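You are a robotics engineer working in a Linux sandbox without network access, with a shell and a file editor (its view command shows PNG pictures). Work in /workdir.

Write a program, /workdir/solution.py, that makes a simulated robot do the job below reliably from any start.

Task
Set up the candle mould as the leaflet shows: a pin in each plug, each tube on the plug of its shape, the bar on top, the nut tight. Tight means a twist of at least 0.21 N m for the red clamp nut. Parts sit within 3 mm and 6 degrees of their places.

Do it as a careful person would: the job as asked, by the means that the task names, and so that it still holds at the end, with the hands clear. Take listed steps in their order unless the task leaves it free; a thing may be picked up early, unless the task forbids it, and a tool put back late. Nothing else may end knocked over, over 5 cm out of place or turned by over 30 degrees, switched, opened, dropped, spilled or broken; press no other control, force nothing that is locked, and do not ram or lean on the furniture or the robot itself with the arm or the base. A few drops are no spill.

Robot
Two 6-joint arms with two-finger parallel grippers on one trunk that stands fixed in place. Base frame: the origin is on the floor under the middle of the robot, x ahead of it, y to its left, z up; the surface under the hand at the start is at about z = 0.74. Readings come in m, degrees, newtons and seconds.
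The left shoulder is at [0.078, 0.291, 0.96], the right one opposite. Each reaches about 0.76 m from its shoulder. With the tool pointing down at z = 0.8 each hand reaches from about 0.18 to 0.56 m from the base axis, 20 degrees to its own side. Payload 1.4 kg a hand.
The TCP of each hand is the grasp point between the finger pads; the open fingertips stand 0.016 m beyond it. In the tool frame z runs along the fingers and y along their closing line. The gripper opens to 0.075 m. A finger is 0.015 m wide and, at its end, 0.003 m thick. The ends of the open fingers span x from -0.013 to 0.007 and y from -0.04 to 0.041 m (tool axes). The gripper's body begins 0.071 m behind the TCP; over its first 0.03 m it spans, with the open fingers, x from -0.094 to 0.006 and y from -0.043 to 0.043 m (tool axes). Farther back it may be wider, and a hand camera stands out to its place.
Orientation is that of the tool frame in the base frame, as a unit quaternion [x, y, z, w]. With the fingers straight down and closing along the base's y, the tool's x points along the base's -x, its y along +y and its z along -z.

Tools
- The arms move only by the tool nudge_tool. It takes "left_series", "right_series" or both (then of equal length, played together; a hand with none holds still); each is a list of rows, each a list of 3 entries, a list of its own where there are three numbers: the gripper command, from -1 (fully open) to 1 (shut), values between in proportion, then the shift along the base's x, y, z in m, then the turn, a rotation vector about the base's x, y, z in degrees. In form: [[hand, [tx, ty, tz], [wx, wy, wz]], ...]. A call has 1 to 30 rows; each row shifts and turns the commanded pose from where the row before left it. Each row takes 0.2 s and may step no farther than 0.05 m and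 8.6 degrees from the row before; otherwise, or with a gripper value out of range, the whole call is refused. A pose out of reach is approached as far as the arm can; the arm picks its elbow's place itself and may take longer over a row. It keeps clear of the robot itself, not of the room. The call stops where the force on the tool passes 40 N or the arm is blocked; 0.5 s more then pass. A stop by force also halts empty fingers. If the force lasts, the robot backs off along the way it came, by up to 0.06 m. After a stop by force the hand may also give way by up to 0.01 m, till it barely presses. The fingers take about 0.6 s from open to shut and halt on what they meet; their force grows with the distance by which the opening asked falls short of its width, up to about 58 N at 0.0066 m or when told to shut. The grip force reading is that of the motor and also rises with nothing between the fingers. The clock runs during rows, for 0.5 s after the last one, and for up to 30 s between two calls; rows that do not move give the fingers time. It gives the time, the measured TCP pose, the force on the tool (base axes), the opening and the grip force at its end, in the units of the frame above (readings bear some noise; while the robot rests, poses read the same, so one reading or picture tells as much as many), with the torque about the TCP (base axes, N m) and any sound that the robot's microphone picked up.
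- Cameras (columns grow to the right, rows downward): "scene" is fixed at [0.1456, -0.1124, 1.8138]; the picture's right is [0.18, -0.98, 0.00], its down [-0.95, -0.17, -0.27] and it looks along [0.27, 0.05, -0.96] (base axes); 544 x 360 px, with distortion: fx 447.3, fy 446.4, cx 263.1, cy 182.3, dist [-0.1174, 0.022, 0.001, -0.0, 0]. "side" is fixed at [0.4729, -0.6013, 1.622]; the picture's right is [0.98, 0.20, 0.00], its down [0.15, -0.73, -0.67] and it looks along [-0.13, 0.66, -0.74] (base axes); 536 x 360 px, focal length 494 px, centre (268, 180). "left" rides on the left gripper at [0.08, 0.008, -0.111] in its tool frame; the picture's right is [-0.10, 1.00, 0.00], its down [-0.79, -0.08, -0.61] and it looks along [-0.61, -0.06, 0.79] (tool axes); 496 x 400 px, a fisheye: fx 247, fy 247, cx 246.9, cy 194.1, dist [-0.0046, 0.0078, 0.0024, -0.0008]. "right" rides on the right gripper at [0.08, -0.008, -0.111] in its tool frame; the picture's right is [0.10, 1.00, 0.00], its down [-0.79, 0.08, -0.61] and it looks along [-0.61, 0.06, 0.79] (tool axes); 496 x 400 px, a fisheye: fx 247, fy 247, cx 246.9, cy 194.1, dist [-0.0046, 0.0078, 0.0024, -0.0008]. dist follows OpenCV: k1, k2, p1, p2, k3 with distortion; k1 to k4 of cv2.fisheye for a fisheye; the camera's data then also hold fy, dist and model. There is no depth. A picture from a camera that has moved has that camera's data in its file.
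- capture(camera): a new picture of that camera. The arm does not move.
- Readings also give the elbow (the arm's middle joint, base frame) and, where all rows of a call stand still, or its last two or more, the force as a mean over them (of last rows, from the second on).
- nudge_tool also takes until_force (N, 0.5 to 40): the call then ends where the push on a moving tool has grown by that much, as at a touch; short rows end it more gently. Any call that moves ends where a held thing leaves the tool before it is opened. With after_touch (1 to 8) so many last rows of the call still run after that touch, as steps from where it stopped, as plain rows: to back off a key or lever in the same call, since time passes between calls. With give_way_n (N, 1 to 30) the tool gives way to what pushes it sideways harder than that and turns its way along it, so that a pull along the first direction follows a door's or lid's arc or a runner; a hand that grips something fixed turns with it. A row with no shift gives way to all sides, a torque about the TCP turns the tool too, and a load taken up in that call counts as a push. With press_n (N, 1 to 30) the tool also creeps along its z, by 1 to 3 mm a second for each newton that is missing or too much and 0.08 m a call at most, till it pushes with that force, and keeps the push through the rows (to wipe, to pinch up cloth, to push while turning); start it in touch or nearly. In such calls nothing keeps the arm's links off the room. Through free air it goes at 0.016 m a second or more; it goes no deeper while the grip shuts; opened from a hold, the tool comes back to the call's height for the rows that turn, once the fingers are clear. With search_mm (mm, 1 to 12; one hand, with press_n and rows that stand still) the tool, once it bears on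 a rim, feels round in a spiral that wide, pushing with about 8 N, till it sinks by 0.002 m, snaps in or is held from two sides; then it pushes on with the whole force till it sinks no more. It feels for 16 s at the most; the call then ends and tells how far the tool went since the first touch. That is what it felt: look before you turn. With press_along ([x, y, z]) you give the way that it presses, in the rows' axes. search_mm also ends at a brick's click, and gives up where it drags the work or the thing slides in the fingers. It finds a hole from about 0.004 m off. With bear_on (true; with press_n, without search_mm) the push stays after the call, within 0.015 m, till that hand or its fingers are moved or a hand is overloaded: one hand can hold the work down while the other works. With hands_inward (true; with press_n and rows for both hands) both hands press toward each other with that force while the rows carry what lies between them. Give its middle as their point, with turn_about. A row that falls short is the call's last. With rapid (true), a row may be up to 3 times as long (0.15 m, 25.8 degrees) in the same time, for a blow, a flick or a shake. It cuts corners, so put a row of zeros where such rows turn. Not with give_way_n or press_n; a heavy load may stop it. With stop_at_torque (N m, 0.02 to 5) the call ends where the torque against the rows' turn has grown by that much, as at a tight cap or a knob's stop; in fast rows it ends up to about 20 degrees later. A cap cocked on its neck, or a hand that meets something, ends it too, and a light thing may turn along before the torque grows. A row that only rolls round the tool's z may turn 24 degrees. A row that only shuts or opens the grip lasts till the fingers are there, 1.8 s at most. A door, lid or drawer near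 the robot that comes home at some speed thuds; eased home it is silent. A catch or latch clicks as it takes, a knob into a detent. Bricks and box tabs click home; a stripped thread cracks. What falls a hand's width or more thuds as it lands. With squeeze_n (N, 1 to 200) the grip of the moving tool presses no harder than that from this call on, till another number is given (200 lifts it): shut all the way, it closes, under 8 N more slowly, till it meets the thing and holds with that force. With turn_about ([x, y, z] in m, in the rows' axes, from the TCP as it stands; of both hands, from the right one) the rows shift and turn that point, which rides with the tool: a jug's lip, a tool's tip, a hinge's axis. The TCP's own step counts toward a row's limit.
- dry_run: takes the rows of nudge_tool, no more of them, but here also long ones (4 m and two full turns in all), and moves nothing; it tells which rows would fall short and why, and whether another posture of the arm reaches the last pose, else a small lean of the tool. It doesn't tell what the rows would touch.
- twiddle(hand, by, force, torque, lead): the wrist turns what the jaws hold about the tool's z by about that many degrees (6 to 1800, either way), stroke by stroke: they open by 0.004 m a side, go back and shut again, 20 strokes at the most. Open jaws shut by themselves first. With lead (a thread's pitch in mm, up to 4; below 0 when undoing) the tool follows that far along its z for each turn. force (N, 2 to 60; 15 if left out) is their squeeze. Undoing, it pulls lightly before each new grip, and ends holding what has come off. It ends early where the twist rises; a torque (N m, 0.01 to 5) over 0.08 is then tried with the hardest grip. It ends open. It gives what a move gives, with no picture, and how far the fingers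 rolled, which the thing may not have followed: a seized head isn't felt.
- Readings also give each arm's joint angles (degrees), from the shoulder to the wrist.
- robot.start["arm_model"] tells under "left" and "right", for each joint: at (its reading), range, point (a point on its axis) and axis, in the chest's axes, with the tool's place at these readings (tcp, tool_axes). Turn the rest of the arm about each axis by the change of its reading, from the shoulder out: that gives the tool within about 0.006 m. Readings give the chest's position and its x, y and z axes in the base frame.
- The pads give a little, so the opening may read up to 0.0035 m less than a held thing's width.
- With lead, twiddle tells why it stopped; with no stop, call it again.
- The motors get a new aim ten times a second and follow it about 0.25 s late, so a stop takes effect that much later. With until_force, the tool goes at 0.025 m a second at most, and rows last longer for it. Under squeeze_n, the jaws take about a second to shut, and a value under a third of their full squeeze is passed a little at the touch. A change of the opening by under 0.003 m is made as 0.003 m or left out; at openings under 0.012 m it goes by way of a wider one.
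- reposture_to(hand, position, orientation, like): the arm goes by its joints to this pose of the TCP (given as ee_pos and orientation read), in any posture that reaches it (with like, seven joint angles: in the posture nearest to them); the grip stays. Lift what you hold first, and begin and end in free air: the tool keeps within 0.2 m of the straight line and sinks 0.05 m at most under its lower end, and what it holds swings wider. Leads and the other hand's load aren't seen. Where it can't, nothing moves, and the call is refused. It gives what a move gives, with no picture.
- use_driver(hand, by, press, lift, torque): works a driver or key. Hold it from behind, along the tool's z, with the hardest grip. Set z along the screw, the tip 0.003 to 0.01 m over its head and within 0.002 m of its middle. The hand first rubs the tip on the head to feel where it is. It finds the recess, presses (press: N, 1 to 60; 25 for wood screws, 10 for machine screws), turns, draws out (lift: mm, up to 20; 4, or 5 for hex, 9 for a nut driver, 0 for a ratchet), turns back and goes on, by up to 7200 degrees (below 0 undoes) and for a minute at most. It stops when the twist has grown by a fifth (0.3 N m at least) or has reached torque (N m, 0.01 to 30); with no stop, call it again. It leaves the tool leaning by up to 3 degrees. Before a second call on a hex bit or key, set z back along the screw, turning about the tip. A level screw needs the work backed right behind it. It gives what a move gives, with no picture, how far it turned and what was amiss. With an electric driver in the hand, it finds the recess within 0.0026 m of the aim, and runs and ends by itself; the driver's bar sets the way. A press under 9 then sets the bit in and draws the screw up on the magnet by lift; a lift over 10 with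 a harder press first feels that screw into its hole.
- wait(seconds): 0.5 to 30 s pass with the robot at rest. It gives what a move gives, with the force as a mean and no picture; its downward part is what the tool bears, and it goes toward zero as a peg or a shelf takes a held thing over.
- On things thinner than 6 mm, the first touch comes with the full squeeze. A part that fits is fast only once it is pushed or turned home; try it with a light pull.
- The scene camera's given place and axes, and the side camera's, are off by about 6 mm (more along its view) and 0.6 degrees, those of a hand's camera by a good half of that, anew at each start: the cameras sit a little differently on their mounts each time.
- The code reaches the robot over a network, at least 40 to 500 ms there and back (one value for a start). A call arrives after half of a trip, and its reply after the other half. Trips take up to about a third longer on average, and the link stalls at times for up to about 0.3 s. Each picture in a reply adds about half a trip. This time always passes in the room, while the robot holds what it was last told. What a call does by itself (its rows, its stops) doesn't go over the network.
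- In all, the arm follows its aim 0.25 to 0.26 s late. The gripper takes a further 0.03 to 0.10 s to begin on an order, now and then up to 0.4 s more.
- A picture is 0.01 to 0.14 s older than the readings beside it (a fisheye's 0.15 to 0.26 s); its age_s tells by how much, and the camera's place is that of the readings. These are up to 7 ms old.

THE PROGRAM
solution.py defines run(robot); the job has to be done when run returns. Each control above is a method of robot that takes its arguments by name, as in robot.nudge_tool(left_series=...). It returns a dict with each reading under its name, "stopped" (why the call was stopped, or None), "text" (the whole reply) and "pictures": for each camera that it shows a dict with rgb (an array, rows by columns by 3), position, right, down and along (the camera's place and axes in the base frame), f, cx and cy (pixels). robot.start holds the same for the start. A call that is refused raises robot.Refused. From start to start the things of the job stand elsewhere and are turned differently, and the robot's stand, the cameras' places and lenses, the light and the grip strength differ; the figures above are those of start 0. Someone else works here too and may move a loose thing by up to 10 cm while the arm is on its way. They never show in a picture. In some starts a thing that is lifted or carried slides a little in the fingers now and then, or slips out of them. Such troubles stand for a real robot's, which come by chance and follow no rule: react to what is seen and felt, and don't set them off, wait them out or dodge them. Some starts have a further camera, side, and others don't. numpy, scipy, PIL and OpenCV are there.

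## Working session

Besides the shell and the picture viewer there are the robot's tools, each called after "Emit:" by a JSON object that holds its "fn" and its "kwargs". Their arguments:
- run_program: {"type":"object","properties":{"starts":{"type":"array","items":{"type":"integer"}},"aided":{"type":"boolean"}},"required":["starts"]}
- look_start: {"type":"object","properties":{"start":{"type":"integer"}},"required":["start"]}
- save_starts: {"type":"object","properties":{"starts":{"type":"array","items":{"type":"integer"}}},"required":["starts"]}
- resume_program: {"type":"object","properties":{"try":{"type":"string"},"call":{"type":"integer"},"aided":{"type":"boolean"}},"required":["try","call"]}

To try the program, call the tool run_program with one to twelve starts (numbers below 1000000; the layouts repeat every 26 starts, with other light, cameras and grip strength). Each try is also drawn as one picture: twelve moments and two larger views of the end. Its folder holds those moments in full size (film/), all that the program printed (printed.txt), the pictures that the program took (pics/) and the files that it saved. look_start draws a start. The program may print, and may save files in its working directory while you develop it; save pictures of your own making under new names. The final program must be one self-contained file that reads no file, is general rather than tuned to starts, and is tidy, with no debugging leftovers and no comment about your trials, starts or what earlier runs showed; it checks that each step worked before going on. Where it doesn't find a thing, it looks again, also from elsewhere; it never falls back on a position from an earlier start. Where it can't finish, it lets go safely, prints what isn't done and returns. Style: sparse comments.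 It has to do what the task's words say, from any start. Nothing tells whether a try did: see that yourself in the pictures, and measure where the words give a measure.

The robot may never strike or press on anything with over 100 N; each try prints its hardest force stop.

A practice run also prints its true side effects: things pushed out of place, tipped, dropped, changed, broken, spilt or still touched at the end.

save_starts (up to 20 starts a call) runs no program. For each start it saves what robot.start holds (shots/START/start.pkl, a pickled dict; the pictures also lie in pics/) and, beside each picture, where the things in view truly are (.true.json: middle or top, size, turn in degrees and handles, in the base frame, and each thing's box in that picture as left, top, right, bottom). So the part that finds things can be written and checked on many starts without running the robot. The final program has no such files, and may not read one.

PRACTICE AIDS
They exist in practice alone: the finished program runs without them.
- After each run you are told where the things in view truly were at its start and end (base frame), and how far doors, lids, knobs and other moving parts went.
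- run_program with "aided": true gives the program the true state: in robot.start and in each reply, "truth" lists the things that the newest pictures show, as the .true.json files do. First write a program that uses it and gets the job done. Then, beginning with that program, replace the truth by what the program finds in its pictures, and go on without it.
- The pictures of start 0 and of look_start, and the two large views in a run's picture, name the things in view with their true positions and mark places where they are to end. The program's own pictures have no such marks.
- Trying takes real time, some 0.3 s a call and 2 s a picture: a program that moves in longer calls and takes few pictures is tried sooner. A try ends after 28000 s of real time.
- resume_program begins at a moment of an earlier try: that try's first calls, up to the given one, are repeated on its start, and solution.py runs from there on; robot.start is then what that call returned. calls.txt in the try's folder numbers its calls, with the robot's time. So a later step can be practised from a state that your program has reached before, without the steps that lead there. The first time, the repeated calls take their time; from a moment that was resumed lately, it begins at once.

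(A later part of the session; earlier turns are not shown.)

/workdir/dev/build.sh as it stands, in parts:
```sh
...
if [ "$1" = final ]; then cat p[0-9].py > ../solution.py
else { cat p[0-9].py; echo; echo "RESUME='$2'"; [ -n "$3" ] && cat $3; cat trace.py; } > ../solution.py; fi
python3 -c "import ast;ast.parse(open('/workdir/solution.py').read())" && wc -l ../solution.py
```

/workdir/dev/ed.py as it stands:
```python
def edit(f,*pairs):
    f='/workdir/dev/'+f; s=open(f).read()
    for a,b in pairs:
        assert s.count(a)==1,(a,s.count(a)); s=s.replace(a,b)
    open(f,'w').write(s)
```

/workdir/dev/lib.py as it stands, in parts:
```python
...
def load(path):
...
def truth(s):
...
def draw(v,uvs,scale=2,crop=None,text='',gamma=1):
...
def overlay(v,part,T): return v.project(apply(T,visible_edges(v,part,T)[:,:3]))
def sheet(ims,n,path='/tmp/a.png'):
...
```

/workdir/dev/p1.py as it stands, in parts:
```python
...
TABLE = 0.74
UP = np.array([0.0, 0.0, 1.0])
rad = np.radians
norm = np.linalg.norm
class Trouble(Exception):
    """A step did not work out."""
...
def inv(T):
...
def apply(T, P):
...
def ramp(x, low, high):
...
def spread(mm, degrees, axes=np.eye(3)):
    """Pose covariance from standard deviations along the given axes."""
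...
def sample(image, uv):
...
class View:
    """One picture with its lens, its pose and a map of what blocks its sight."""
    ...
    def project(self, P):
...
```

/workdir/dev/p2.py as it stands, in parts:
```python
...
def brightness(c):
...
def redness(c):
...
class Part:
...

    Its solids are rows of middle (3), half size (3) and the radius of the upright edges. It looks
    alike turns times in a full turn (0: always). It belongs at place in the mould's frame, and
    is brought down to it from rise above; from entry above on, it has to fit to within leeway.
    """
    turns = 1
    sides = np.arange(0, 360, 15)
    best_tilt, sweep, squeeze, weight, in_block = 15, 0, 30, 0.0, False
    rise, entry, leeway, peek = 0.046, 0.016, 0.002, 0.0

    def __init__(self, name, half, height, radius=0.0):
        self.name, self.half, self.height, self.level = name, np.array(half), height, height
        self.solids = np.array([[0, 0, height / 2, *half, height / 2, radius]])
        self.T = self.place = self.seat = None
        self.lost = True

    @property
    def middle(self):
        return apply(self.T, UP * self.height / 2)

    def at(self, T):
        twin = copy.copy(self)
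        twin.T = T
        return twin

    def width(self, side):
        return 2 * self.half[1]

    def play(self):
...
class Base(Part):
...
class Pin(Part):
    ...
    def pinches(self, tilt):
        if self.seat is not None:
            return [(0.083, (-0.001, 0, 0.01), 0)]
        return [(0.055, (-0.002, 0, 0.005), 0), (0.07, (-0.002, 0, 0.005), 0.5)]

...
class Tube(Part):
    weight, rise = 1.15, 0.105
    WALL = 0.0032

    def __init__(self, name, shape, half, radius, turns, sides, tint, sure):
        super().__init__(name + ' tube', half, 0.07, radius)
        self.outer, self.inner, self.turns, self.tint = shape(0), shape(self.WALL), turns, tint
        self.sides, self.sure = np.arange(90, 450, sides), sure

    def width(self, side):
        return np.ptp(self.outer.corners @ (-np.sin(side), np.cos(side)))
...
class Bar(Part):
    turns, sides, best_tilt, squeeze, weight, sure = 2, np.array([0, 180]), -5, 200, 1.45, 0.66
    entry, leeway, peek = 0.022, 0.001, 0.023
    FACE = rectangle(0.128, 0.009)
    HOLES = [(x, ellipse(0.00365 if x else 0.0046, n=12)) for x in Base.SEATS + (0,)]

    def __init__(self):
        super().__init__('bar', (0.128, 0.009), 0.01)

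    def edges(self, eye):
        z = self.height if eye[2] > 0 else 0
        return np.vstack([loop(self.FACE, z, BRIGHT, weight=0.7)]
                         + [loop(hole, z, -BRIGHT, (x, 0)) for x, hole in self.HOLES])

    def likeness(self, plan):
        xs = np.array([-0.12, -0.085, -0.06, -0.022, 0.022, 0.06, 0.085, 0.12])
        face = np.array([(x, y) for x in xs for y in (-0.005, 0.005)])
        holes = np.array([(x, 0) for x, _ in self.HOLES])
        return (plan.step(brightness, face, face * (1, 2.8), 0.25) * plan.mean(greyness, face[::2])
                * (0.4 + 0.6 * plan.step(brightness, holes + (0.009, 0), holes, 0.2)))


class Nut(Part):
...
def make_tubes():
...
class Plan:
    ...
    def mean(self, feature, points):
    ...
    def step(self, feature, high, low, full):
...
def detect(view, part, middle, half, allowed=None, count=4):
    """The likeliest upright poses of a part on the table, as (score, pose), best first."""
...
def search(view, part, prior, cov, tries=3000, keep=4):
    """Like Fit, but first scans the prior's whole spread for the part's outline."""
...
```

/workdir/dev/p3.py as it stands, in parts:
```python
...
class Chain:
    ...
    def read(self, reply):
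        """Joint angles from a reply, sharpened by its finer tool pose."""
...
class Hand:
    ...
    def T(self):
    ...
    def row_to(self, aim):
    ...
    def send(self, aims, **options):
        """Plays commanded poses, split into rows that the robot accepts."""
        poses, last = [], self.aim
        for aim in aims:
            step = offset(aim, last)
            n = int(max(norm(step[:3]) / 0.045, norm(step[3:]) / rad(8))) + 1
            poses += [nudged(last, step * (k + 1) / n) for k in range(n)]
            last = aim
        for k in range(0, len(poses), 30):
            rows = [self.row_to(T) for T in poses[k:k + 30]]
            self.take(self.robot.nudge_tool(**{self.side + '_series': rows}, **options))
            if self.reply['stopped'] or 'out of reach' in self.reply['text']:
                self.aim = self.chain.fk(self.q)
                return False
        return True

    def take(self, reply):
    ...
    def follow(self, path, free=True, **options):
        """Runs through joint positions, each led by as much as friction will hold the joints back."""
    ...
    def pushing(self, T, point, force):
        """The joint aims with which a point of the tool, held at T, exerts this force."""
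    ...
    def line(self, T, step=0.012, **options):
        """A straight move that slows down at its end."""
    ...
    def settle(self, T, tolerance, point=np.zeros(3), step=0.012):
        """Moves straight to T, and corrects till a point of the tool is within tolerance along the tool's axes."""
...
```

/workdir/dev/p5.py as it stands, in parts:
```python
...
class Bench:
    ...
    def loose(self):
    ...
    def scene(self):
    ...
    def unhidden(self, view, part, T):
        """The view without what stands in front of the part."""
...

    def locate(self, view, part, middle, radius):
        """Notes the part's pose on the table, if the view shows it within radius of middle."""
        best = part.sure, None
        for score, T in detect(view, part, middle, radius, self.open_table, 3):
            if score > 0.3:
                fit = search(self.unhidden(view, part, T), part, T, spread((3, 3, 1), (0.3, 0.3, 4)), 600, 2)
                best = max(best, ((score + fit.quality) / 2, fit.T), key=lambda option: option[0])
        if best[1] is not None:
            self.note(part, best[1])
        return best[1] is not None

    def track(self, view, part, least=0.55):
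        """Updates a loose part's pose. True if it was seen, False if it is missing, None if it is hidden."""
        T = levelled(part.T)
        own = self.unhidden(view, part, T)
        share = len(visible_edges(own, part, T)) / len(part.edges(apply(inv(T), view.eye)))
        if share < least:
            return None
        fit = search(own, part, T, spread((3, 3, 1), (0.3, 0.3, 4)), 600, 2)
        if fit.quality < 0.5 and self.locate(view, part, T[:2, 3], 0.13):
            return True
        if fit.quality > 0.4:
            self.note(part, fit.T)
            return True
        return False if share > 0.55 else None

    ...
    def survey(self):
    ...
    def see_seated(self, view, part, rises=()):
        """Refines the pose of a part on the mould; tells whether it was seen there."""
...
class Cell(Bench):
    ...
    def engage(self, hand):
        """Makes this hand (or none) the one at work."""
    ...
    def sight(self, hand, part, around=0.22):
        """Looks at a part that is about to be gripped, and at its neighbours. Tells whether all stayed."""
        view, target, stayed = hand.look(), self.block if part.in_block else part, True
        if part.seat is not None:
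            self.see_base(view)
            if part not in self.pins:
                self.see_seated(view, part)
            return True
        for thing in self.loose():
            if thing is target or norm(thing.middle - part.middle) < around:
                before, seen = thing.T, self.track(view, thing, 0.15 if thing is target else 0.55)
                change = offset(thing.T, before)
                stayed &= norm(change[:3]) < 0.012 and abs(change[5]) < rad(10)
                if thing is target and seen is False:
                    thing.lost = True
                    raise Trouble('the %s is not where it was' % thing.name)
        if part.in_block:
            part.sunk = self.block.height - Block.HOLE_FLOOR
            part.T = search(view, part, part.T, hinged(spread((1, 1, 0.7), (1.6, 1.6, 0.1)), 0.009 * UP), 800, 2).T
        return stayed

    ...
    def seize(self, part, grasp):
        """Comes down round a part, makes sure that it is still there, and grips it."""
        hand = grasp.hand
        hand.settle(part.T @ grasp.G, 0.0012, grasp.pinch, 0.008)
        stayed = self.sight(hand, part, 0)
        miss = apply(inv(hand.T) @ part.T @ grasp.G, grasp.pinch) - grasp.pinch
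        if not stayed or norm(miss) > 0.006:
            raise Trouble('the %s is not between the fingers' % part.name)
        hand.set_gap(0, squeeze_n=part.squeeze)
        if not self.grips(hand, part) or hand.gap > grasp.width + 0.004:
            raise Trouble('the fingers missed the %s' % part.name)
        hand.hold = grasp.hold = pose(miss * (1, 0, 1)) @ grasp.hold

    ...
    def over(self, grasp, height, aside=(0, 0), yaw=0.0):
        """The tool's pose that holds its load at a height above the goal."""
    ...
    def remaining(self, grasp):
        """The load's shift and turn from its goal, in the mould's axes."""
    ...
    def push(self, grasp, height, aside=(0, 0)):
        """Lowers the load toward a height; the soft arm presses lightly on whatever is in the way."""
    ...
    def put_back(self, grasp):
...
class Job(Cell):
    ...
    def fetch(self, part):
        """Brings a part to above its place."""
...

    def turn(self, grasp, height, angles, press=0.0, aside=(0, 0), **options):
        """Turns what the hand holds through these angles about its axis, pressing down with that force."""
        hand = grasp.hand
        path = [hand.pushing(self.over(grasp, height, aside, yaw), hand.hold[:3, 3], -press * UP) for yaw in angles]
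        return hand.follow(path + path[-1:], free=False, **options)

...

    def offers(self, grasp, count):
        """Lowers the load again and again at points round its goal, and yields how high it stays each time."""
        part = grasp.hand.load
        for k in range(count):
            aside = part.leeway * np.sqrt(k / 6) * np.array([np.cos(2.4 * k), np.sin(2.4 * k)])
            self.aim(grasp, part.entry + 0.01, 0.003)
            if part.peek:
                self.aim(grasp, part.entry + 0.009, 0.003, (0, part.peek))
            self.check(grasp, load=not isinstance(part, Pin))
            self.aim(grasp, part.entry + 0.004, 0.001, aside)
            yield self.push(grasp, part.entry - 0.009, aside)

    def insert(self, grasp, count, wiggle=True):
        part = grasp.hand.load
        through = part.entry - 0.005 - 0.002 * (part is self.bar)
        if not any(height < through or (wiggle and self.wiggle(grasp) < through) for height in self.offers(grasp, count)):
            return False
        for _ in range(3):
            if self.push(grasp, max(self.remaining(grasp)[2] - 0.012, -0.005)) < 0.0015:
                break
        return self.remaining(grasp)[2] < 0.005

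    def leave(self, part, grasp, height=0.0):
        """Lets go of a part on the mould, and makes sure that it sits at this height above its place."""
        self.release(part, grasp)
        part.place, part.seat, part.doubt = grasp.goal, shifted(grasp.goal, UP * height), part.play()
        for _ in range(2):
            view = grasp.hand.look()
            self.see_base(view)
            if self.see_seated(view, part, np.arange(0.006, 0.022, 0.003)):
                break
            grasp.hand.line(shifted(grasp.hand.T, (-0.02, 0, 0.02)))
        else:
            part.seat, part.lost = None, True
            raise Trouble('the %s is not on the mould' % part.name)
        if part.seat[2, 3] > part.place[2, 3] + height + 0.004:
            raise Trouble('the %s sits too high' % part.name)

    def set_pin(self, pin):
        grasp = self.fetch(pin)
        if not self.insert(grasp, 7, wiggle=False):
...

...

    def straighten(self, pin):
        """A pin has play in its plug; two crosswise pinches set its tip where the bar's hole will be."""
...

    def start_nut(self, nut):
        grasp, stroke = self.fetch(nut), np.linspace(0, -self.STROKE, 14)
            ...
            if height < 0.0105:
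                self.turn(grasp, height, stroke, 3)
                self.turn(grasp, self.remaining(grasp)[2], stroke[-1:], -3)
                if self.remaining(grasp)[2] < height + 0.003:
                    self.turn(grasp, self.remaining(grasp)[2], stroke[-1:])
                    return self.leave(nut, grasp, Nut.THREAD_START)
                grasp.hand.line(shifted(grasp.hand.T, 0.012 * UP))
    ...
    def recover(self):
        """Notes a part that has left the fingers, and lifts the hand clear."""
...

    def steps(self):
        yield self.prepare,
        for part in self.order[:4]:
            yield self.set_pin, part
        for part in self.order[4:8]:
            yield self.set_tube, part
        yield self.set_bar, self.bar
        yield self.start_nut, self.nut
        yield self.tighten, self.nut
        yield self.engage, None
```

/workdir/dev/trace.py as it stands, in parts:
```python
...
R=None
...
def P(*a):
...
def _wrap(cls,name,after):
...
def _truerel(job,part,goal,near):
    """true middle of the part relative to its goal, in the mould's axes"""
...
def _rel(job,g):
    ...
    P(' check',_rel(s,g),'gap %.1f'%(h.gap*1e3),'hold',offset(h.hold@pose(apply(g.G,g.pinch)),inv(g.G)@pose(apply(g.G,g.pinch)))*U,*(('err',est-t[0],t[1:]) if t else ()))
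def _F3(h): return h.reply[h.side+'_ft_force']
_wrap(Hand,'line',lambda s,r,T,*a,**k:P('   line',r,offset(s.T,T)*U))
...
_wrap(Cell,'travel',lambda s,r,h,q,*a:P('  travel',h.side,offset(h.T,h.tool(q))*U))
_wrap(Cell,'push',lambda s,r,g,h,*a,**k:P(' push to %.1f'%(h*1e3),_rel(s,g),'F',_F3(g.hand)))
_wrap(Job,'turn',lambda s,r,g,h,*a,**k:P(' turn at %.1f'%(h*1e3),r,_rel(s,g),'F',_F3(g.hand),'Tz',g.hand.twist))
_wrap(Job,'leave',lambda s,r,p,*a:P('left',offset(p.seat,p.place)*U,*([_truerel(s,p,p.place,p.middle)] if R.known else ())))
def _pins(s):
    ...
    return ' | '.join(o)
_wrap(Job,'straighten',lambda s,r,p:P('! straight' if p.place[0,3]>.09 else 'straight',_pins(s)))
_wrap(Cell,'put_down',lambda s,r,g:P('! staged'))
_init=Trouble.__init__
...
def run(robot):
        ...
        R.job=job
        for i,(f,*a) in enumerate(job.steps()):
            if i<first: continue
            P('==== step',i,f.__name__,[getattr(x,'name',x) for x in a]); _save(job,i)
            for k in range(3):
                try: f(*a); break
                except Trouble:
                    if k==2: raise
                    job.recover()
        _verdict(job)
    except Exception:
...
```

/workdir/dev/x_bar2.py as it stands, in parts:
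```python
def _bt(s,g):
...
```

```bash
cd /workdir/dev; cat > v3.py <<'E'
from lib import *
D=pickle.load(open('/tmp/loose.pkl','rb'))
parts={p.name:p for p in make_tubes()+[Nut(),Bar()]}
cov=spread((3,3,1),(.3,.3,4)); ims=[]
for a in sys.argv[1:]:
    s,c,n=a.split(':'); d=[d for d in D if d['run']=='022_start'+s and d['c']==int(c) and n in d['name']][0]; p=parts[d['name']]
    v=View.__new__(View); v.__dict__=dict(d['v']); v.image=v.image.astype(np.float32); v.blocked=v.blocked.astype(np.float32)
    f=search(v,p,d['T'],cov,600,2); uv=overlay(v,p,f.T)
    ims.append(draw(v,[(uv,(0,255,0))],2,(*uv.mean(0),200,200),a+' %.2f'%f.quality,.75))
sheet(ims,4)
E
python3 v3.py 7:199:nut 4:43:nut 4:211:square 8:147:oval 10:263:round 10:276:round 6:196:hex 4:89:square
```

```text
(no output)
```

View /tmp/a.png

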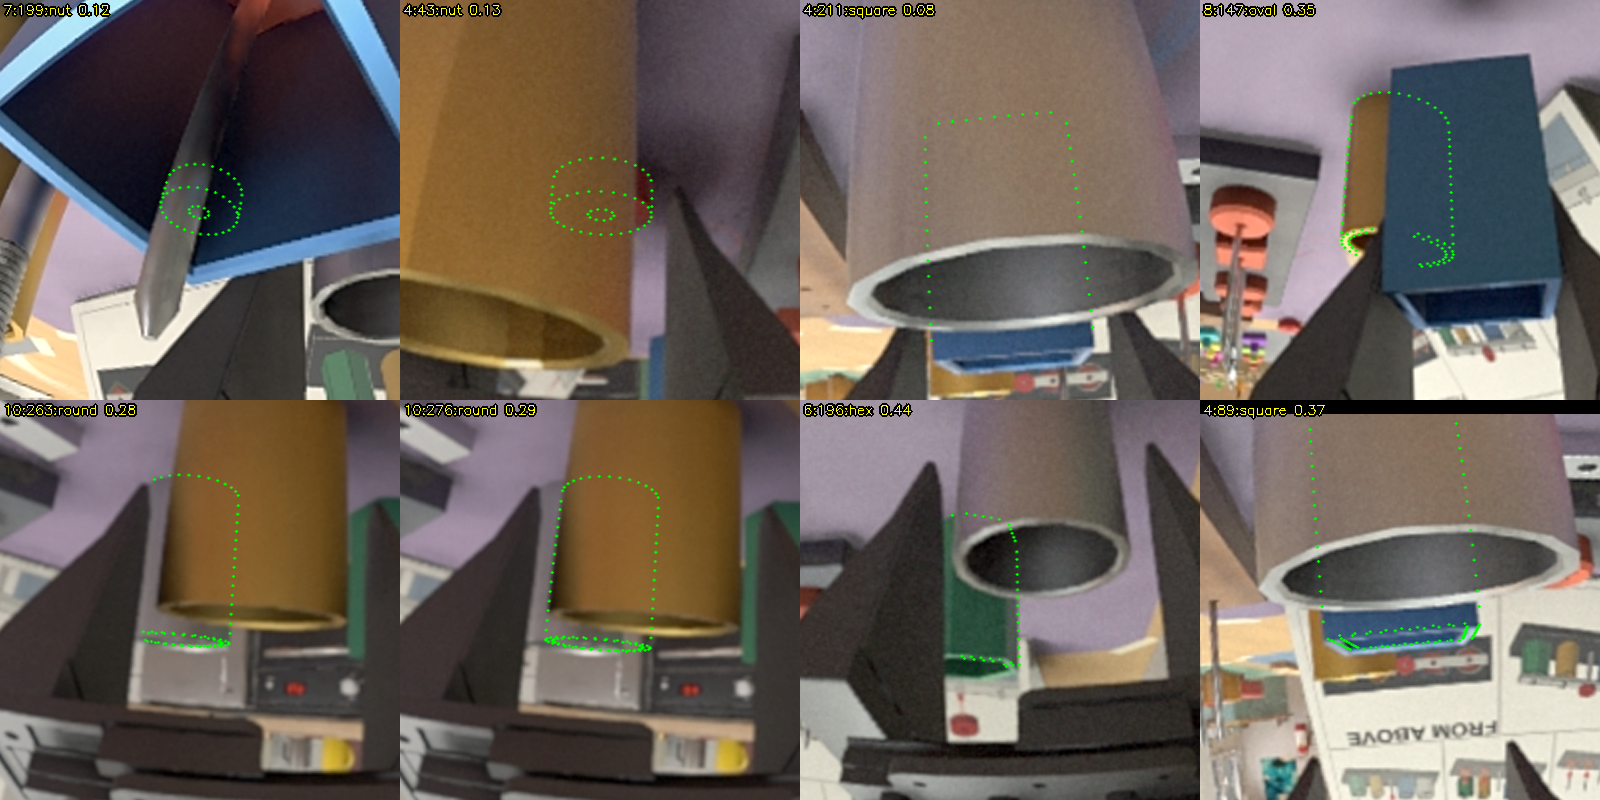

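```bash
cd /workdir/dev; cp p5.py old/p5_b.py; python3 - <<'E'
from ed import edit
edit('p2.py',
("""    @property
    def sweep(self):
        return 0 if self.seat is None else Nut.sweep

""",""),
("""        if self.seat is not None:
            return [(0.083, (-0.001, 0, 0.01), 0)]
""",""),
("""    rise, entry, leeway, peek = 0.046, 0.016, 0.002, 0.0
""","""    rise, entry, leeway, peek, stirs = 0.046, 0.016, 0.002, 0.0, 0
"""),
("""    weight, rise = 1.15, 0.105
""","""    weight, rise, stirs = 1.15, 0.105, 1
"""),
("""    entry, leeway, peek = 0.022, 0.001, 0.023
""","""    entry, leeway, peek, stirs = 0.022, 0.001, 0.023, 3
"""))
edit('p3.py',
("""            rows = [self.row_to(T) for T in poses[k:k + 30]]
            self.take(self.robot.nudge_tool(**{self.side + '_series': rows}, **options))
""","""            before, rows = self.aim, [self.row_to(T) for T in poses[k:k + 30]]
            try:
                self.take(self.robot.nudge_tool(**{self.side + '_series': rows}, **options))
            except self.robot.Refused as reason:
                self.aim = before
                raise Trouble('a move was refused: %s' % reason)
"""))
s=open('p5.py').read()
a=s.index("    def straighten(self, pin):"); b=s.index("    def start_nut(self, nut):")
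s=s[:a]+s[b:]
a=s.index("    def set_pin(self, pin):"); b=s.index("    def start_nut(self, nut):")
s=s[:a]+'''    def set_part(self, part):
        grasp = self.fetch(part)
        if not any(self.sink(grasp, height) for height in self.offers(grasp, 8)):
            raise Trouble('the %s does not go home' % part.name)
        if part in self.pins:
            part.sunk = Base.HOLE_DEPTH
        self.leave(part, grasp)
        part.seat = part.place

'''+s[b:]
a=s.index("    def turn(self, grasp"); b=s.index("    def offers(self")
s=s[:a]+'''    def turn(self, grasp, height, angles, press=0.0, sway=0.0):
        """Turns the load through these angles about its axis, with a force down and one that circles sideways."""
        hand, phases = grasp.hand, np.linspace(0, 6 * np.pi, len(angles))
        sway = sway * ramp(np.sin(phases / 6), 0, 0.4)
        forces = np.c_[sway * np.cos(phases), sway * np.sin(phases), 0 * phases - press]
        path = [hand.pushing(self.over(grasp, height, yaw=yaw), hand.hold[:3, 3], force)
                for yaw, force in zip(angles, forces)]
        hand.follow(path + path[-1:], free=False)
        return self.remaining(grasp)[2]

'''+s[b:]
a=s.index("    def insert(self, grasp"); b=s.index("    def leave(self")
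s=s[:a]+'''    def sink(self, grasp, height):
        """Presses the load on down, and stirs it where it hangs, as the bar does on a leaning pin."""
        part, rock = grasp.hand.load, rad(5) * np.clip(1.4 * np.sin(np.linspace(0, 2 * np.pi, 27)[1:]), -1, 1)
        for k in range(part.stirs + 1):
            if k:
                height = self.turn(grasp, height, rock * (-1) ** k, 3, 2.5)
            if height < 0.7 * part.entry:
                for _ in range(2):
                    height = self.push(grasp, max(height - 0.012, -0.005)) if height > 0.0015 else height
                if height < 0.005:
                    return True
            elif k and height > part.entry - 0.001:
                break
        return False

'''+s[b:]
a=s.index("    def steps(self):")
s=s[:a]+'''    def steps(self):
        yield 'finding the parts', self.prepare
        for part in self.order[:-1]:
            yield 'setting the ' + part.name, self.set_part, part
        yield 'starting the nut', self.start_nut, self.nut
        yield 'tightening the nut', self.tighten, self.nut
        yield 'parking the hands', self.engage, None

    def attempt(self, step, *parts):
        for tries_left in range(5, -1, -1):
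            try:
                return step(*parts)
            except Trouble:
                self.recover()
                if not tries_left:
                    raise

    def give_up(self):
        if self.grasp is not None:
            self.put_back(self.grasp)
        self.engage(None)


def run(robot):
    job = Job(robot)
    for name, *step in job.steps():
        try:
            job.attempt(*step)
        except Trouble as trouble:
            print('Not done: %s and what comes after it, as %s.' % (name, trouble))
            return job.give_up()
    print('The mould is set up and the nut is tight.')
'''
open('p5.py','w').write(s)
edit('p5.py',
('''    def locate(self, view, part, middle, radius):
        """Notes the part's pose on the table, if the view shows it within radius of middle."""''',
'''    def locate(self, view, part, middle, radius, quality=0.0):
        """Notes the part's pose on the table, if the view shows it within radius of middle."""'''),
("""                best = max(best, ((score + fit.quality) / 2, fit.T), key=lambda option: option[0])
""","""                if fit.quality > quality and (score + fit.quality) / 2 > best[0]:
                    best = (score + fit.quality) / 2, fit.T
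"""),
("self.locate(view, part, T[:2, 3], 0.13):\n            return True","self.locate(view, part, T[:2, 3], 0.13, fit.quality + 0.1):\n            return True"),
("""            if part not in self.pins:
                self.see_seated(view, part)
""","""            self.see_seated(view, part)
"""),
("""        hand.settle(part.T @ grasp.G, 0.0012, grasp.pinch, 0.008)
        stayed = self.sight(hand, part, 0)
        miss = apply(inv(hand.T) @ part.T @ grasp.G, grasp.pinch) - grasp.pinch
        if not stayed or norm(miss) > 0.006:
""","""        for _ in range(3):
            hand.settle(part.T @ grasp.G, 0.0012, grasp.pinch, 0.008)
            stayed = self.sight(hand, part, 0)
            miss = apply(inv(hand.T) @ part.T @ grasp.G, grasp.pinch) - grasp.pinch
            if not stayed or norm(miss) < 0.0045:
                break
        if not stayed or norm(miss) > 0.006:
"""),
("""                self.turn(grasp, height, stroke, 3)
                self.turn(grasp, self.remaining(grasp)[2], stroke[-1:], -3)
                if self.remaining(grasp)[2] < height + 0.003:
                    self.turn(grasp, self.remaining(grasp)[2], stroke[-1:])
""","""                pulled = self.turn(grasp, self.turn(grasp, height, stroke, 3), stroke[-1:], -3)
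                if pulled < height + 0.003:
                    self.turn(grasp, pulled, stroke[-1:])
"""))
edit('trace.py',
("_wrap(Job,'straighten',lambda s,r,p:P('! straight' if p.place[0,3]>.09 else 'straight',_pins(s)))\n",""),
("lambda s,r,g,h,*a,**k:P(' turn at %.1f'%(h*1e3),r,_rel(s,g),'F',_F3(g.hand),'Tz',g.hand.twist))","lambda s,r,g,h,*a,**k:P(' turn at %.1f'%(h*1e3),_rel(s,g),'F',_F3(g.hand),'Tz',g.hand.twist,*_bt(s,g)))"),
("lambda s,r,g,h,*a,**k:P(' push to %.1f'%(h*1e3),_rel(s,g),'F',_F3(g.hand)))","lambda s,r,g,h,*a,**k:P(' push to %.1f'%(h*1e3),_rel(s,g),'F',_F3(g.hand),*_bt(s,g)))"),
("def _F3(h):","def _bt(s,g): return ('true',_truerel(s,s.bar,g.goal,apply(g.hand.T@g.hand.hold,UP*.005)),_pins(s)) if R.known and g.hand.load is s.bar else ()\ndef _F3(h):"),
("for i,(f,*a) in enumerate(job.steps()):","for i,(_,f,*a) in enumerate(job.steps()):"),
("""            for k in range(3):
                try: f(*a); break
                except Trouble:
                    if k==2: raise
                    job.recover()
""","""            try: job.attempt(f,*a)
            except Trouble as e:
                P('! GIVE UP',e); job.give_up(); break
"""),
("P('==== step',i,f.__name__,","P('==== step',i,'set_'+a[0].name.split()[-1] if f.__name__=='set_part' else f.__name__,"))
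E
cat > x_bar3.py <<'E'
_set_part=Job.set_part
def set_part(self,part):
    if part is self.bar and not getattr(self,'drilled',0):
        self.drilled=1; res=[]
        for k in range(4):
            g=self.fetch(part); n=0
            for h in self.offers(g,8):
                n+=1
                if self.sink(g,h): break
            else: n=99
            res.append(n); P('trouble end of trial')
            g.hand.line(self.over(g,0.04),0.006,free=False)
        P('! bar trials',res)
    _set_part(self,part)
Job.set_part=set_part
E
(time python3 t5.py) 2>&1 | tail -32; python3 b4.py 2>&1 | tail -16
```

```text
    j.park=lambda h:None; j.calibrate=lambda h:None; j.survey=lambda:None; j.prepare()
                                                                           ~~~~~~~~~^^
  File "/workdir/dev/p5.py", line 383, in prepare
    self.find(part)
    ~~~~~~~~~^^^^^^
  File "/workdir/dev/p5.py", line 228, in find
    self.travel(hand, q, 0.04)
    ~~~~~~~~~~~^^^^^^^^^^^^^^^
  File "/workdir/dev/p5.py", line 193, in travel
    if not hand.follow(route(hand, q, self.things(), room)):
           ~~~~~~~~~~~^^^^^^^^^^^^^^^^^^^^^^^^^^^^^^^^^^^^^
  File "/workdir/dev/p3.py", line 257, in follow
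    done = self.send(self.chain.fk(np.vstack([aims, aims[-1:]])), **options)
  File "/workdir/dev/p3.py", line 231, in send
    except self.robot.Refused as reason:
           ^^^^^^^^^^^^^^^^^^
AttributeError: 'R' object has no attribute 'Refused'
"""

The above exception was the direct cause of the following exception:

Traceback (most recent call last):
  File "/workdir/dev/t5.py", line 29, in <module>
    for r in p.imap(one,[int(a) for a in sys.argv[1:]] or range(26)): print(r,flush=True)
             ~~~~~~^^^^^^^^^^^^^^^^^^^^^^^^^^^^^^^^^^^^^^^^^^^^^^^^^
AttributeError: 'R' object has no attribute 'Refused'

real	0m7.962s
user	0m14.699s
sys	0m0.466s
now 2:[ 0.3  0.5 -0.3] 5:[ 0.4 -0.2  0.2] 6:[-0.   0.2 -0.6] 7:[-0.3  0.3 -0.9] 8:[-0.1  0.  -0.8] 13:[-0.5 -0.  -0.2] 18:[ 0.   0.2 -0.5] 19:[-0.3  0.1 -0. ] rms [0.6  0.85 0.7 ]
crown 0.8 0.25 2:[0.3 0.3 0. ] 5:[ 0.3 -0.2  0.2] 6:[-0.1  0.2 -0.6] 7:[-0.5  0.2 -0.9] 8:[-0.2 -0.1 -0.8] 13:[-0.5 -0.1 -0.1] 18:[-0.1  0.1 -0. ] 19:[-0.3 -1.8  0.6] rms [0.57 0.75 0.74]
crown 2 0.25 2:[ 0.5  0.2 -0.4] 5:[ 0.1 -0.2 -0. ] 6:[-1.8  0.  -2.4] 7:[-0.6  0.2 -1.1] 8:[-0.2 -0.1 -0.8] 13:[-1.  -0.2 -0.8] 18:[-0.2  0.2  0.4] 19:[-0.6 -0.  -0. ] rms [1.08 0.53 1.28]
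crown 2 0.5 2:[ 0.2  0.2 -0.1] 5:[ 0.1 -0.3  0. ] 6:[-1.7 -0.1 -2.3] 7:[-0.6 -0.  -0.9] 8:[-0.2 -0.2 -0.7] 13:[-0.8 -0.2 -0.4] 18:[-0.3  0.1  0.6] 19:[-0.4 -1.7  0.1] rms [0.96 0.63 1.13]
crown 4 0.5 2:[ 0.3  0.2 -0.2] 5:[ 0.  -0.3 -0. ] 6:[-1.8 -0.1 -2.4] 7:[-0.6 -0.  -1. ] 8:[-0.2 -0.2 -0.7] 13:[-1.  -0.2 -0.7] 18:[-0.3  0.1  0.8] 19:[-0.7 -1.7  0.1] rms [1.12 0.65 1.3 ]
```

```bash
cd /workdir/dev; cat t5.py; ls sv*.py; cat sv5.py | head -40
```

```text
"""offline: survey + look-ahead staging on all layouts (start pictures, arms in view)"""
from lib import *
from multiprocessing import Pool
cv2.setNumThreads(1)
class R:
    def capture(s,camera): return s.start
def one(s):
    r=R(); r.start=pickle.load(open(f'../shots/{s}/start.pkl','rb')); j=Job(r); t0=time.time(); th=truth(s)
    try: j.survey()
    except Trouble as e: return f'{s} {e}'
    out=f'{s:2d} '
    for t in th:
        for p in j.tubes+[j.bar,j.nut]:
            if p.name.split()[0] in t['name']:
                if p.T is None or norm(p.T[:2,3]-t['centre'][:2])>.03: out+=' miss:'+p.name[:3]+('?' if p.T is None else '!'); p.T=flat(*t['centre'][:2],rad(t['yaw']))
    if any(p.T is None for p in j.parts): return out+' incomplete'
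    j.park=lambda h:None; j.calibrate=lambda h:None; j.survey=lambda:None; j.prepare()
    def pick(part,spot,rough):
        nonlocal out
        g=j.choose(part,spot,j.things(part),True); part.T=g.goal
        out+=' [stage %s %.1f tilt %.0f w%.0f -> %s]'%(part.name[:3],g.cost,np.degrees(np.arccos(-g.G[2,2])),g.width*1e3,(inv(j.base.T)@spot)[:2,3].round(2))
    j.pick=pick; j.put_down=lambda g:None; j.track=lambda *a:True
    for k,part in enumerate(j.order):
        if k in (0,4,5,6,7,8,9): j.review()
        g=j.choose(part,j.base.T@part.place,j.things(part)); j.active=g.hand
        out+=' %s%s%.1f/%.0f'%(part.name[:2],g.hand.side[0].upper(),g.cost,np.degrees(np.arccos(-g.G[2,2]))); part.seat=part.place; part.in_block=False; part.T=j.base.T@part.place
    return out+' %.0fs'%(time.time()-t0)
with Pool(2) as p:
    for r in p.imap(one,[int(a) for a in sys.argv[1:]] or range(26)): print(r,flush=True)
sv1.py
sv2.py
sv3.py
sv4.py
sv5.py
from lib import *
o=pickle.load(open(f'../runs/009_start0/out.pkl','rb')); st=pickle.load(open('../shots/0/start.pkl','rb'))
np.set_printoptions(precision=2)
im=np.full((6*150,1500,3),255,np.uint8)
for a,side in enumerate(('left','right')):
    ch=Chain(st,side); mine=ch.fk(ch.read(st)); real=mine.copy(); L=[];X=[]
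    for tag,t,C,Q,F in o:
        for c in C[a]:
            T=ch.fk(c); d=offset(T,mine); mine=T
            real=nudged(real,np.r_[d[:3].round(4),rad(np.degrees(d[3:]).round(2))])
        if tag=='s': L.append(np.degrees(ch.ik(real)-Q[a])); X.append(offset(real,ch.fk(Q[a]))*np.repeat([1e3,57.3],3))
    L=np.array(L).reshape(6,24,6); X=np.array(X).reshape(6,24,6)
    print(side); print(np.c_[L.mean(1),L.std(1)]); print(np.c_[X.mean(1),X.std(1)])
    for b in ([0,1,4],[2,3]):
        Z=L[b]-L[b].mean(1,keepdims=True); print(np.corrcoef(Z.reshape(-1,6).T)); print('auto',(Z[:,1:]*Z[:,:-1]).mean((0,1))/Z.var((0,1)))
    for j in range(6):
      y0=j*150+75; cv2.line(im,(a*750,y0),(a*750+740,y0),(200,200,200)); cv2.putText(im,'J%d'%(j+1),(a*750,y0-50),0,.5,(0,0,0))
      for b in range(6):
        pts=np.array([(a*750+10+b*122+i*4.7,y0-60*l) for i,l in enumerate(L[b,:,j])]).astype(np.int32)
        cv2.polylines(im,[pts],False,[(255,0,0),(0,0,255)][b%2],1,cv2.LINE_AA)
        for p in pts: cv2.circle(im,tuple(map(int,p)),2,(0,0,0),-1)
cv2.imwrite('/tmp/a.png',im)
```

```bash
cd /workdir/dev; sed -i "s/p.T=flat(\*t\['centre'\]\[:2\],rad(t\['yaw'\]))/p.T=flat(*t['centre'][:2],rad(t['yaw'])); p.lost=False/" t5.py; (time python3 t5.py) 2>&1 | cut -c1-250 | tail -32
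```

```text
 0  miss:squ? miss:hex? piR1.2/35 piR1.4/35 piL1.6/35 piL1.2/35 sqL1.6/15 ovL3.2/30 roL2.2/20 heL1.8/15 baL2.6/5 nuL4.1/30 21s
 1  miss:ova? piR1.1/30 piR1.2/35 piR1.4/35 piR1.3/30 sqL2.4/30 ovR2.7/35 roL2.0/35 heL4.9/45 baR3.3/15 nuR3.1/20 19s
 2  [stage ova 1.6 tilt 20 w41 -> [0.03 0.11]] piR1.3/35 piR1.4/35 piR1.9/40 piL1.5/40 sqL2.8/35 ovL3.2/40 roL2.0/30 heL3.6/45 baL3.7/15 nuR6.2/45 28s
 3  miss:hex? piR1.2/35 piR1.3/35 piR1.7/35 piR1.7/40 sqL4.4/35 ovR5.4/40 roL2.0/30 heR2.6/45 baR4.1/20 nuR4.4/40 19s
 4  [stage bar 3.6 tilt 10 w18 -> [0.   0.12]] [stage nut 3.1 tilt 40 w32 -> [0.02 0.08]] [stage squ 7.9 tilt 60 w51 -> [0.12 0.1 ]] piL1.6/40 piL1.6/40 piL1.4/35 piL1.3/35 sqL3.9/45 ovR2.9/35 roL5.7/55 heL4.1/55 baR6.4/40 nuL5.3/40 29s
 5  piR1.2/30 piR1.4/35 piR1.7/40 piR1.7/40 sqL1.9/20 ovL2.5/20 roL1.8/20 heL2.6/25 baL3.1/10 nuR3.9/30 25s
 6  miss:nut! piR1.5/40 piR1.6/35 piR1.3/35 piR1.1/30 sqL2.3/25 ovR2.8/35 roL1.7/20 heL3.2/35 baL3.7/20 nuL3.3/25 22s
 7  piL1.5/40 piL1.7/45 piR1.4/35 piR1.1/30 sqL1.6/20 ovL7.9/40 roL2.4/25 heL2.8/30 baL3.2/15 nuR4.9/35 21s
 8  piR1.2/30 piR1.3/35 piR1.5/35 piR1.4/35 sqL2.3/25 ovL3.3/35 roL1.7/20 heR2.0/35 baR3.7/20 nuR3.4/25 21s
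 9  miss:hex? piL1.4/35 piL1.6/40 piL1.9/40 piR1.1/30 sqL1.6/20 ovL2.8/25 roL2.1/25 heR2.0/35 baL3.4/15 nuR3.9/30 20s
10  [stage nut 3.2 tilt 35 w32 -> [0.08 0.14]] [stage ova 2.0 tilt 30 w46 -> [0.16 0.14]] piR1.6/40 piR1.6/35 piR1.3/35 piR1.1/30 sqL3.0/35 ovR2.8/35 roL2.0/30 heR3.3/50 baR5.3/40 nuR4.4/40 30s
11  miss:squ? piR1.2/30 piR1.4/35 piR1.6/35 piR1.5/40 sqL1.8/20 ovL3.0/25 roL1.7/20 heL3.0/30 baL3.2/15 nuL3.1/20 23s
12  miss:ova? piR1.2/35 piR1.4/35 piR2.0/45 piL1.5/40 sqL1.7/15 ovL2.2/20 roL1.9/20 heL2.2/25 baL3.1/5 nuL3.7/30 23s
13  miss:squ? piR1.3/35 piR1.6/40 piR2.3/50 piR2.6/55 sqL2.3/30 ovL7.4/45 roL2.0/30 heL3.3/35 baL4.6/30 nuL3.7/25 21s
14  piR1.2/30 piR1.3/35 piR1.6/35 piR1.6/40 sqL3.0/35 ovL4.1/40 roL2.1/30 heR2.2/40 baR5.0/35 nuR4.6/40 18s
15  miss:rou? miss:hex? miss:nut? piR1.1/30 piR1.3/35 piR1.7/35 piR1.7/40 sqL1.9/20 ovL3.6/30 roL1.6/20 heL2.7/30 baL3.1/15 nuL3.9/35 22s
16  piR1.3/35 piR1.4/35 piR1.7/35 piR1.6/40 sqL1.8/15 ovL2.7/25 roL1.9/20 heL2.9/30 baL3.2/15 nuL5.0/40 23s
17  miss:squ? piR1.2/30 piR1.3/35 piR1.6/35 piR1.6/40 sqL1.8/20 ovL3.3/30 roL1.6/20 heL2.7/25 baL3.2/10 nuL4.1/25 22s
18  [stage squ 4.9 tilt 50 w59 -> [0.17 0.15]] piL1.2/35 piL1.4/35 piL1.6/40 piL1.8/45 sqL2.4/15 ovL2.1/20 roL2.0/15 heL2.5/25 baL3.4/10 nuL3.3/15 22s
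19  [stage squ 6.4 tilt 57 w59 -> [-0.12  0.13]] piL2.1/45 piL1.9/40 piL1.8/45 piR1.1/30 sqL4.3/45 ovL3.0/40 roL5.7/55 heL4.2/50 baR4.5/35 nuR4.0/40 22s
20  [stage nut 2.4 tilt 35 w32 -> [-0.16  0.14]] piR1.5/40 piR1.6/35 piR1.3/35 piR1.1/30 sqL3.1/40 ovR4.8/45 roL2.1/35 heR2.1/35 baR4.4/20 nuR4.2/35 19s
21  miss:squ? miss:bar? piR1.1/30 piR1.2/35 piR1.5/35 piR1.4/35 sqL2.2/25 ovR3.9/40 roL1.5/25 heL3.4/35 baL3.6/20 nuL3.4/25 20s
22  piL1.6/40 piL1.7/45 piR1.4/35 piR1.2/30 sqL1.8/15 ovL2.6/20 roL1.8/25 heL2.5/25 baL3.0/10 nuR3.9/30 19s
23  miss:squ? miss:hex? piL1.5/40 piL1.8/45 piR1.4/35 piR1.1/30 sqL2.7/35 ovR4.6/40 roL2.2/30 heL4.2/50 baL4.7/15 nuR4.2/35 18s
24  miss:squ? piL1.5/40 piL1.6/40 piL1.9/45 piR1.3/35 sqL2.4/25 ovL3.2/30 roL2.2/30 heL2.9/30 baL3.4/10 nuL4.0/30 19s
25  piR1.4/35 piR1.5/35 piR1.3/35 piR1.0/25 sqL4.2/35 ovL3.1/40 roL1.6/20 heL3.3/35 baL3.6/20 nuL3.6/30 19s

real	4m45.477s
user	9m16.959s
sys	0m3.816s
```

```bash
cd /workdir/dev; cat > v4.py <<'E'
"""scene detection scores: true and best false candidates for each part"""
from lib import *
from multiprocessing import Pool
cv2.setNumThreads(1)
class R:
    def capture(s,camera): return s.start
def one(s):
    r=R(); r.start=pickle.load(open(f'../shots/{s}/start.pkl','rb')); j=Job(r); th=truth(s); j.survey(); v=j.scene(); out=[]
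    for p in [j.nut]+j.tubes+[j.bar]:
        t=[t for t in th if p.name.split()[0] in t['name'] and ('mould tube' in t['name'])==isinstance(p,Tube) and ('nut' in t['name'])==(p is j.nut) and ('wick bar' in t['name'])==(p is j.bar)]
        for score,T in detect(v,p,j.base.T[:2,3],.42,j.open_table,3):
            if score>.3:
                f=search(j.unhidden(v,p,T),p,T,spread((3,3,1),(.3,.3,4)),600,2)
                near=min(th,key=lambda t:norm(f.T[:2,3]-t['centre'][:2]))
                out.append((p.name,bool(t) and norm(f.T[:2,3]-t[0]['centre'][:2])<.025,score,f.quality,s,near['name'],f.T[:2,3].round(2)))
    return out
with Pool(2) as p: A=sum(p.map(one,range(26)),[])
for n in dict.fromkeys(a[0] for a in A):
    T=sorted([a for a in A if a[0]==n and a[1]],key=lambda a:a[2]+a[3]); F=sorted([a for a in A if a[0]==n and not a[1]],key=lambda a:-a[2]-a[3])
    print(n,len(T),'true',['%.2f/%.2f s%d'%a[2:5] for a in T[:4]],'\n   false',['%.2f/%.2f s%d %s %s'%a[2:] for a in F[:4]])
E
time python3 v4.py
```

```text
nut 24 true ['1.00/0.55 s3', '1.00/0.68 s5', '0.99/0.70 s22', '0.92/0.80 s21'] 
   false ['1.00/0.53 s18 wick pin [ 0.62 -0.18]', '0.98/0.52 s17 teal ring tile [ 0.56 -0.34]', '0.97/0.52 s6 violet ring tile [ 0.59 -0.34]', '0.97/0.44 s25 violet ring tile [ 0.56 -0.39]']
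round tube 25 true ['0.74/0.56 s0', '0.67/0.65 s24', '0.87/0.61 s12', '0.91/0.63 s18'] 
   false ['0.63/0.43 s21 hexagonal mould tube [0.59 0.23]', '0.58/0.43 s10 oval mould tube [0.94 0.28]', '0.62/0.38 s8 oval mould tube [0.61 0.2 ]', '0.59/0.40 s14 square mould tube [0.62 0.18]']
oval tube 24 true ['0.53/0.59 s5', '0.63/0.61 s24', '0.52/0.73 s20', '0.54/0.72 s3'] 
   false ['0.46/0.33 s19 oval mould tube [0.56 0.22]', '0.42/0.25 s19 vermilion ring tile [ 0.24 -0.43]', '0.32/0.30 s7 oval mould tube [0.69 0.26]', '0.31/0.29 s24 wick bar [0.3  0.14]']
bar 25 true ['0.80/0.72 s1', '0.66/0.87 s17', '0.76/0.80 s7', '0.98/0.76 s15'] 
   false ['0.84/0.68 s0 wick bar [0.33 0.19]', '0.70/0.67 s23 wick bar [0.39 0.11]', '0.72/0.54 s7 wick bar [ 0.39 -0.06]', '0.67/0.58 s25 wick bar [ 0.35 -0.03]']
square tube 20 true ['0.30/0.60 s16', '0.38/0.74 s25', '0.50/0.70 s5', '0.58/0.64 s2'] 
   false ['0.34/0.49 s10 square mould tube [0.52 0.23]', '0.43/0.29 s19 square mould tube [0.71 0.13]', '0.36/0.31 s15 square mould tube [0.54 0.19]', '0.32/0.34 s8 square mould tube [0.52 0.22]']
hexagonal tube 21 true ['0.45/0.74 s2', '0.46/0.79 s1', '0.64/0.70 s12', '0.81/0.67 s11'] 
   false ['0.39/0.27 s21 green ring tile [ 0.33 -0.37]', '0.39/0.24 s1 green ring tile [ 0.35 -0.4 ]', '0.37/0.26 s19 red clamp nut [ 0.22 -0.16]', '0.33/0.29 s24 green ring tile [ 0.38 -0.26]']
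real	2m12.135s
user	3m58.918s
sys	0m5.263s
```

```bash
cd /workdir/dev; cat > /tmp/q.py <<'E'
import sys; sys.path.insert(0,'/workdir/dev')
from lib import *
ims=[]
for s,xy in ((18,(.62,-.18)),(17,(.56,-.34)),(6,(.59,-.34)),(25,(.56,-.39)),(3,None),(5,None),(22,None),(21,None)):
    st=pickle.load(open(f'/workdir/shots/{s}/start.pkl','rb')); v=View(st['pictures']['scene'])
    if xy is None: xy=[t['centre'][:2] for t in truth(s) if 'clamp nut' in t['name']][0]
    ims.append(draw(v,[],5,(*v.project(np.r_[xy,.75]),70,70),str(s)))
    print(s,[(t['name'],t['centre'],t['size']) for t in truth(s) if norm(np.subtract(t['centre'][:2],xy))<.06])
sheet(ims,4)
E
python3 /tmp/q.py
```

```text
18 []
17 []
6 []
25 []
3 [('red clamp nut', [0.477, -0.28, 0.747], [0.032, 0.032, 0.015])]
5 [('red clamp nut', [0.571, -0.272, 0.747], [0.032, 0.032, 0.015])]
22 [('red clamp nut', [0.513, -0.222, 0.747], [0.032, 0.032, 0.015])]
21 [('red clamp nut', [0.328, -0.158, 0.747], [0.032, 0.032, 0.015])]
```

View /tmp/a.png

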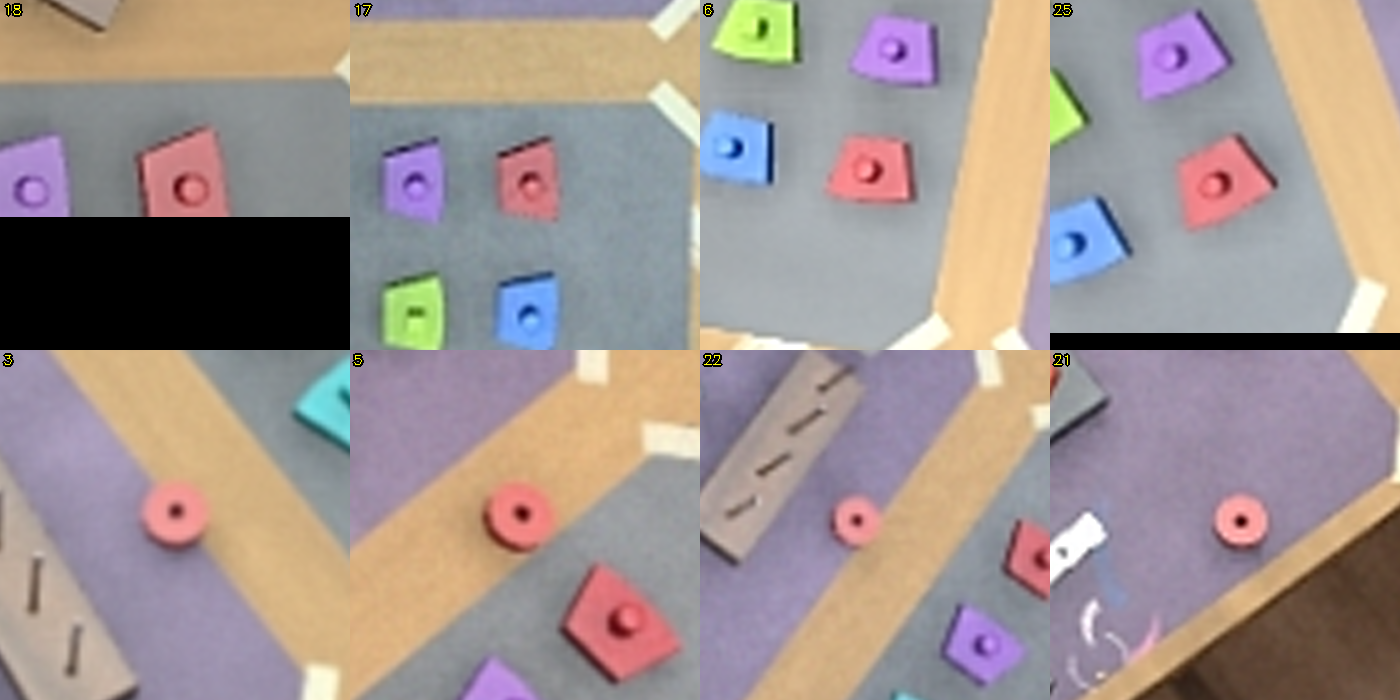

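```bash
cd /workdir/dev; cat > v5.py <<'E'
from lib import *
from multiprocessing import Pool
cv2.setNumThreads(1)
class R:
    def capture(s,camera): return s.start
def one(s):
    r=R(); r.start=pickle.load(open(f'../shots/{s}/start.pkl','rb')); j=Job(r); th=truth(s); j.tubes=[]; j.bar=j.block=j.nut; j.survey(); v=j.scene(); p=j.nut
    t=[t for t in th if 'clamp nut' in t['name']]; out=[]
    for score,T in detect(v,p,j.base.T[:2,3],.5,j.open_table,3):
        if score>.2:
            f=search(v,p,T,spread((3,3,1),(.3,.3,4)),600,2); c=f.T[:2,3]
            def ring(r,z=.015): return sample(v.image,v.project(np.c_[c+r*p.SIDE.normals,np.full(28,TABLE+z)]))
            out.append((bool(t) and norm(c-t[0]['centre'][:2])<.025,s,score,f.quality,brightness(ring(.009)).mean()-brightness(ring(.0001)).mean(),brightness(ring(.009)).mean()-brightness(ring(.002)).mean(),*[redness(ring(r)).mean() for r in (.013,.019,.022)]))
    return out
with Pool(2) as p: A=np.array(sum(p.map(one,range(26)),[]))
np.set_printoptions(precision=2)
for k in (1,0):
    B=A[A[:,0]==k][:,2:]; print(k,len(B)); print(np.percentile(B,[0,10,50,90,100],0))
    print(np.sort((B[:,0]+B[:,1])/2)[[0,1,2,-3,-2,-1]])
E
time python3 v5.py
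```

```text
1 24
[[0.91 0.55 0.7  0.59 0.73 0.07 0.  ]
 [0.97 0.71 0.87 0.63 0.85 0.13 0.  ]
 [1.   0.8  1.06 0.8  1.   0.27 0.  ]
 [1.   0.87 1.6  1.17 1.   0.46 0.08]
 [1.   0.93 2.   1.34 1.   0.58 0.18]]
[0.77 0.84 0.85 0.94 0.95 0.96]
0 54
[[ 0.28  0.15 -0.4  -0.37  0.3   0.25  0.13]
 [ 0.34  0.22 -0.16 -0.12  0.49  0.38  0.32]
 [ 0.63  0.38  0.29  0.32  1.    0.64  0.48]
 [ 0.89  0.47  0.88  0.69  1.    0.95  0.71]
 [ 1.    0.59  1.22  0.95  1.    1.    0.83]]
[0.23 0.26 0.28 0.74 0.75 0.76]
real	0m36.787s
user	1m6.509s
sys	0m2.156s
```

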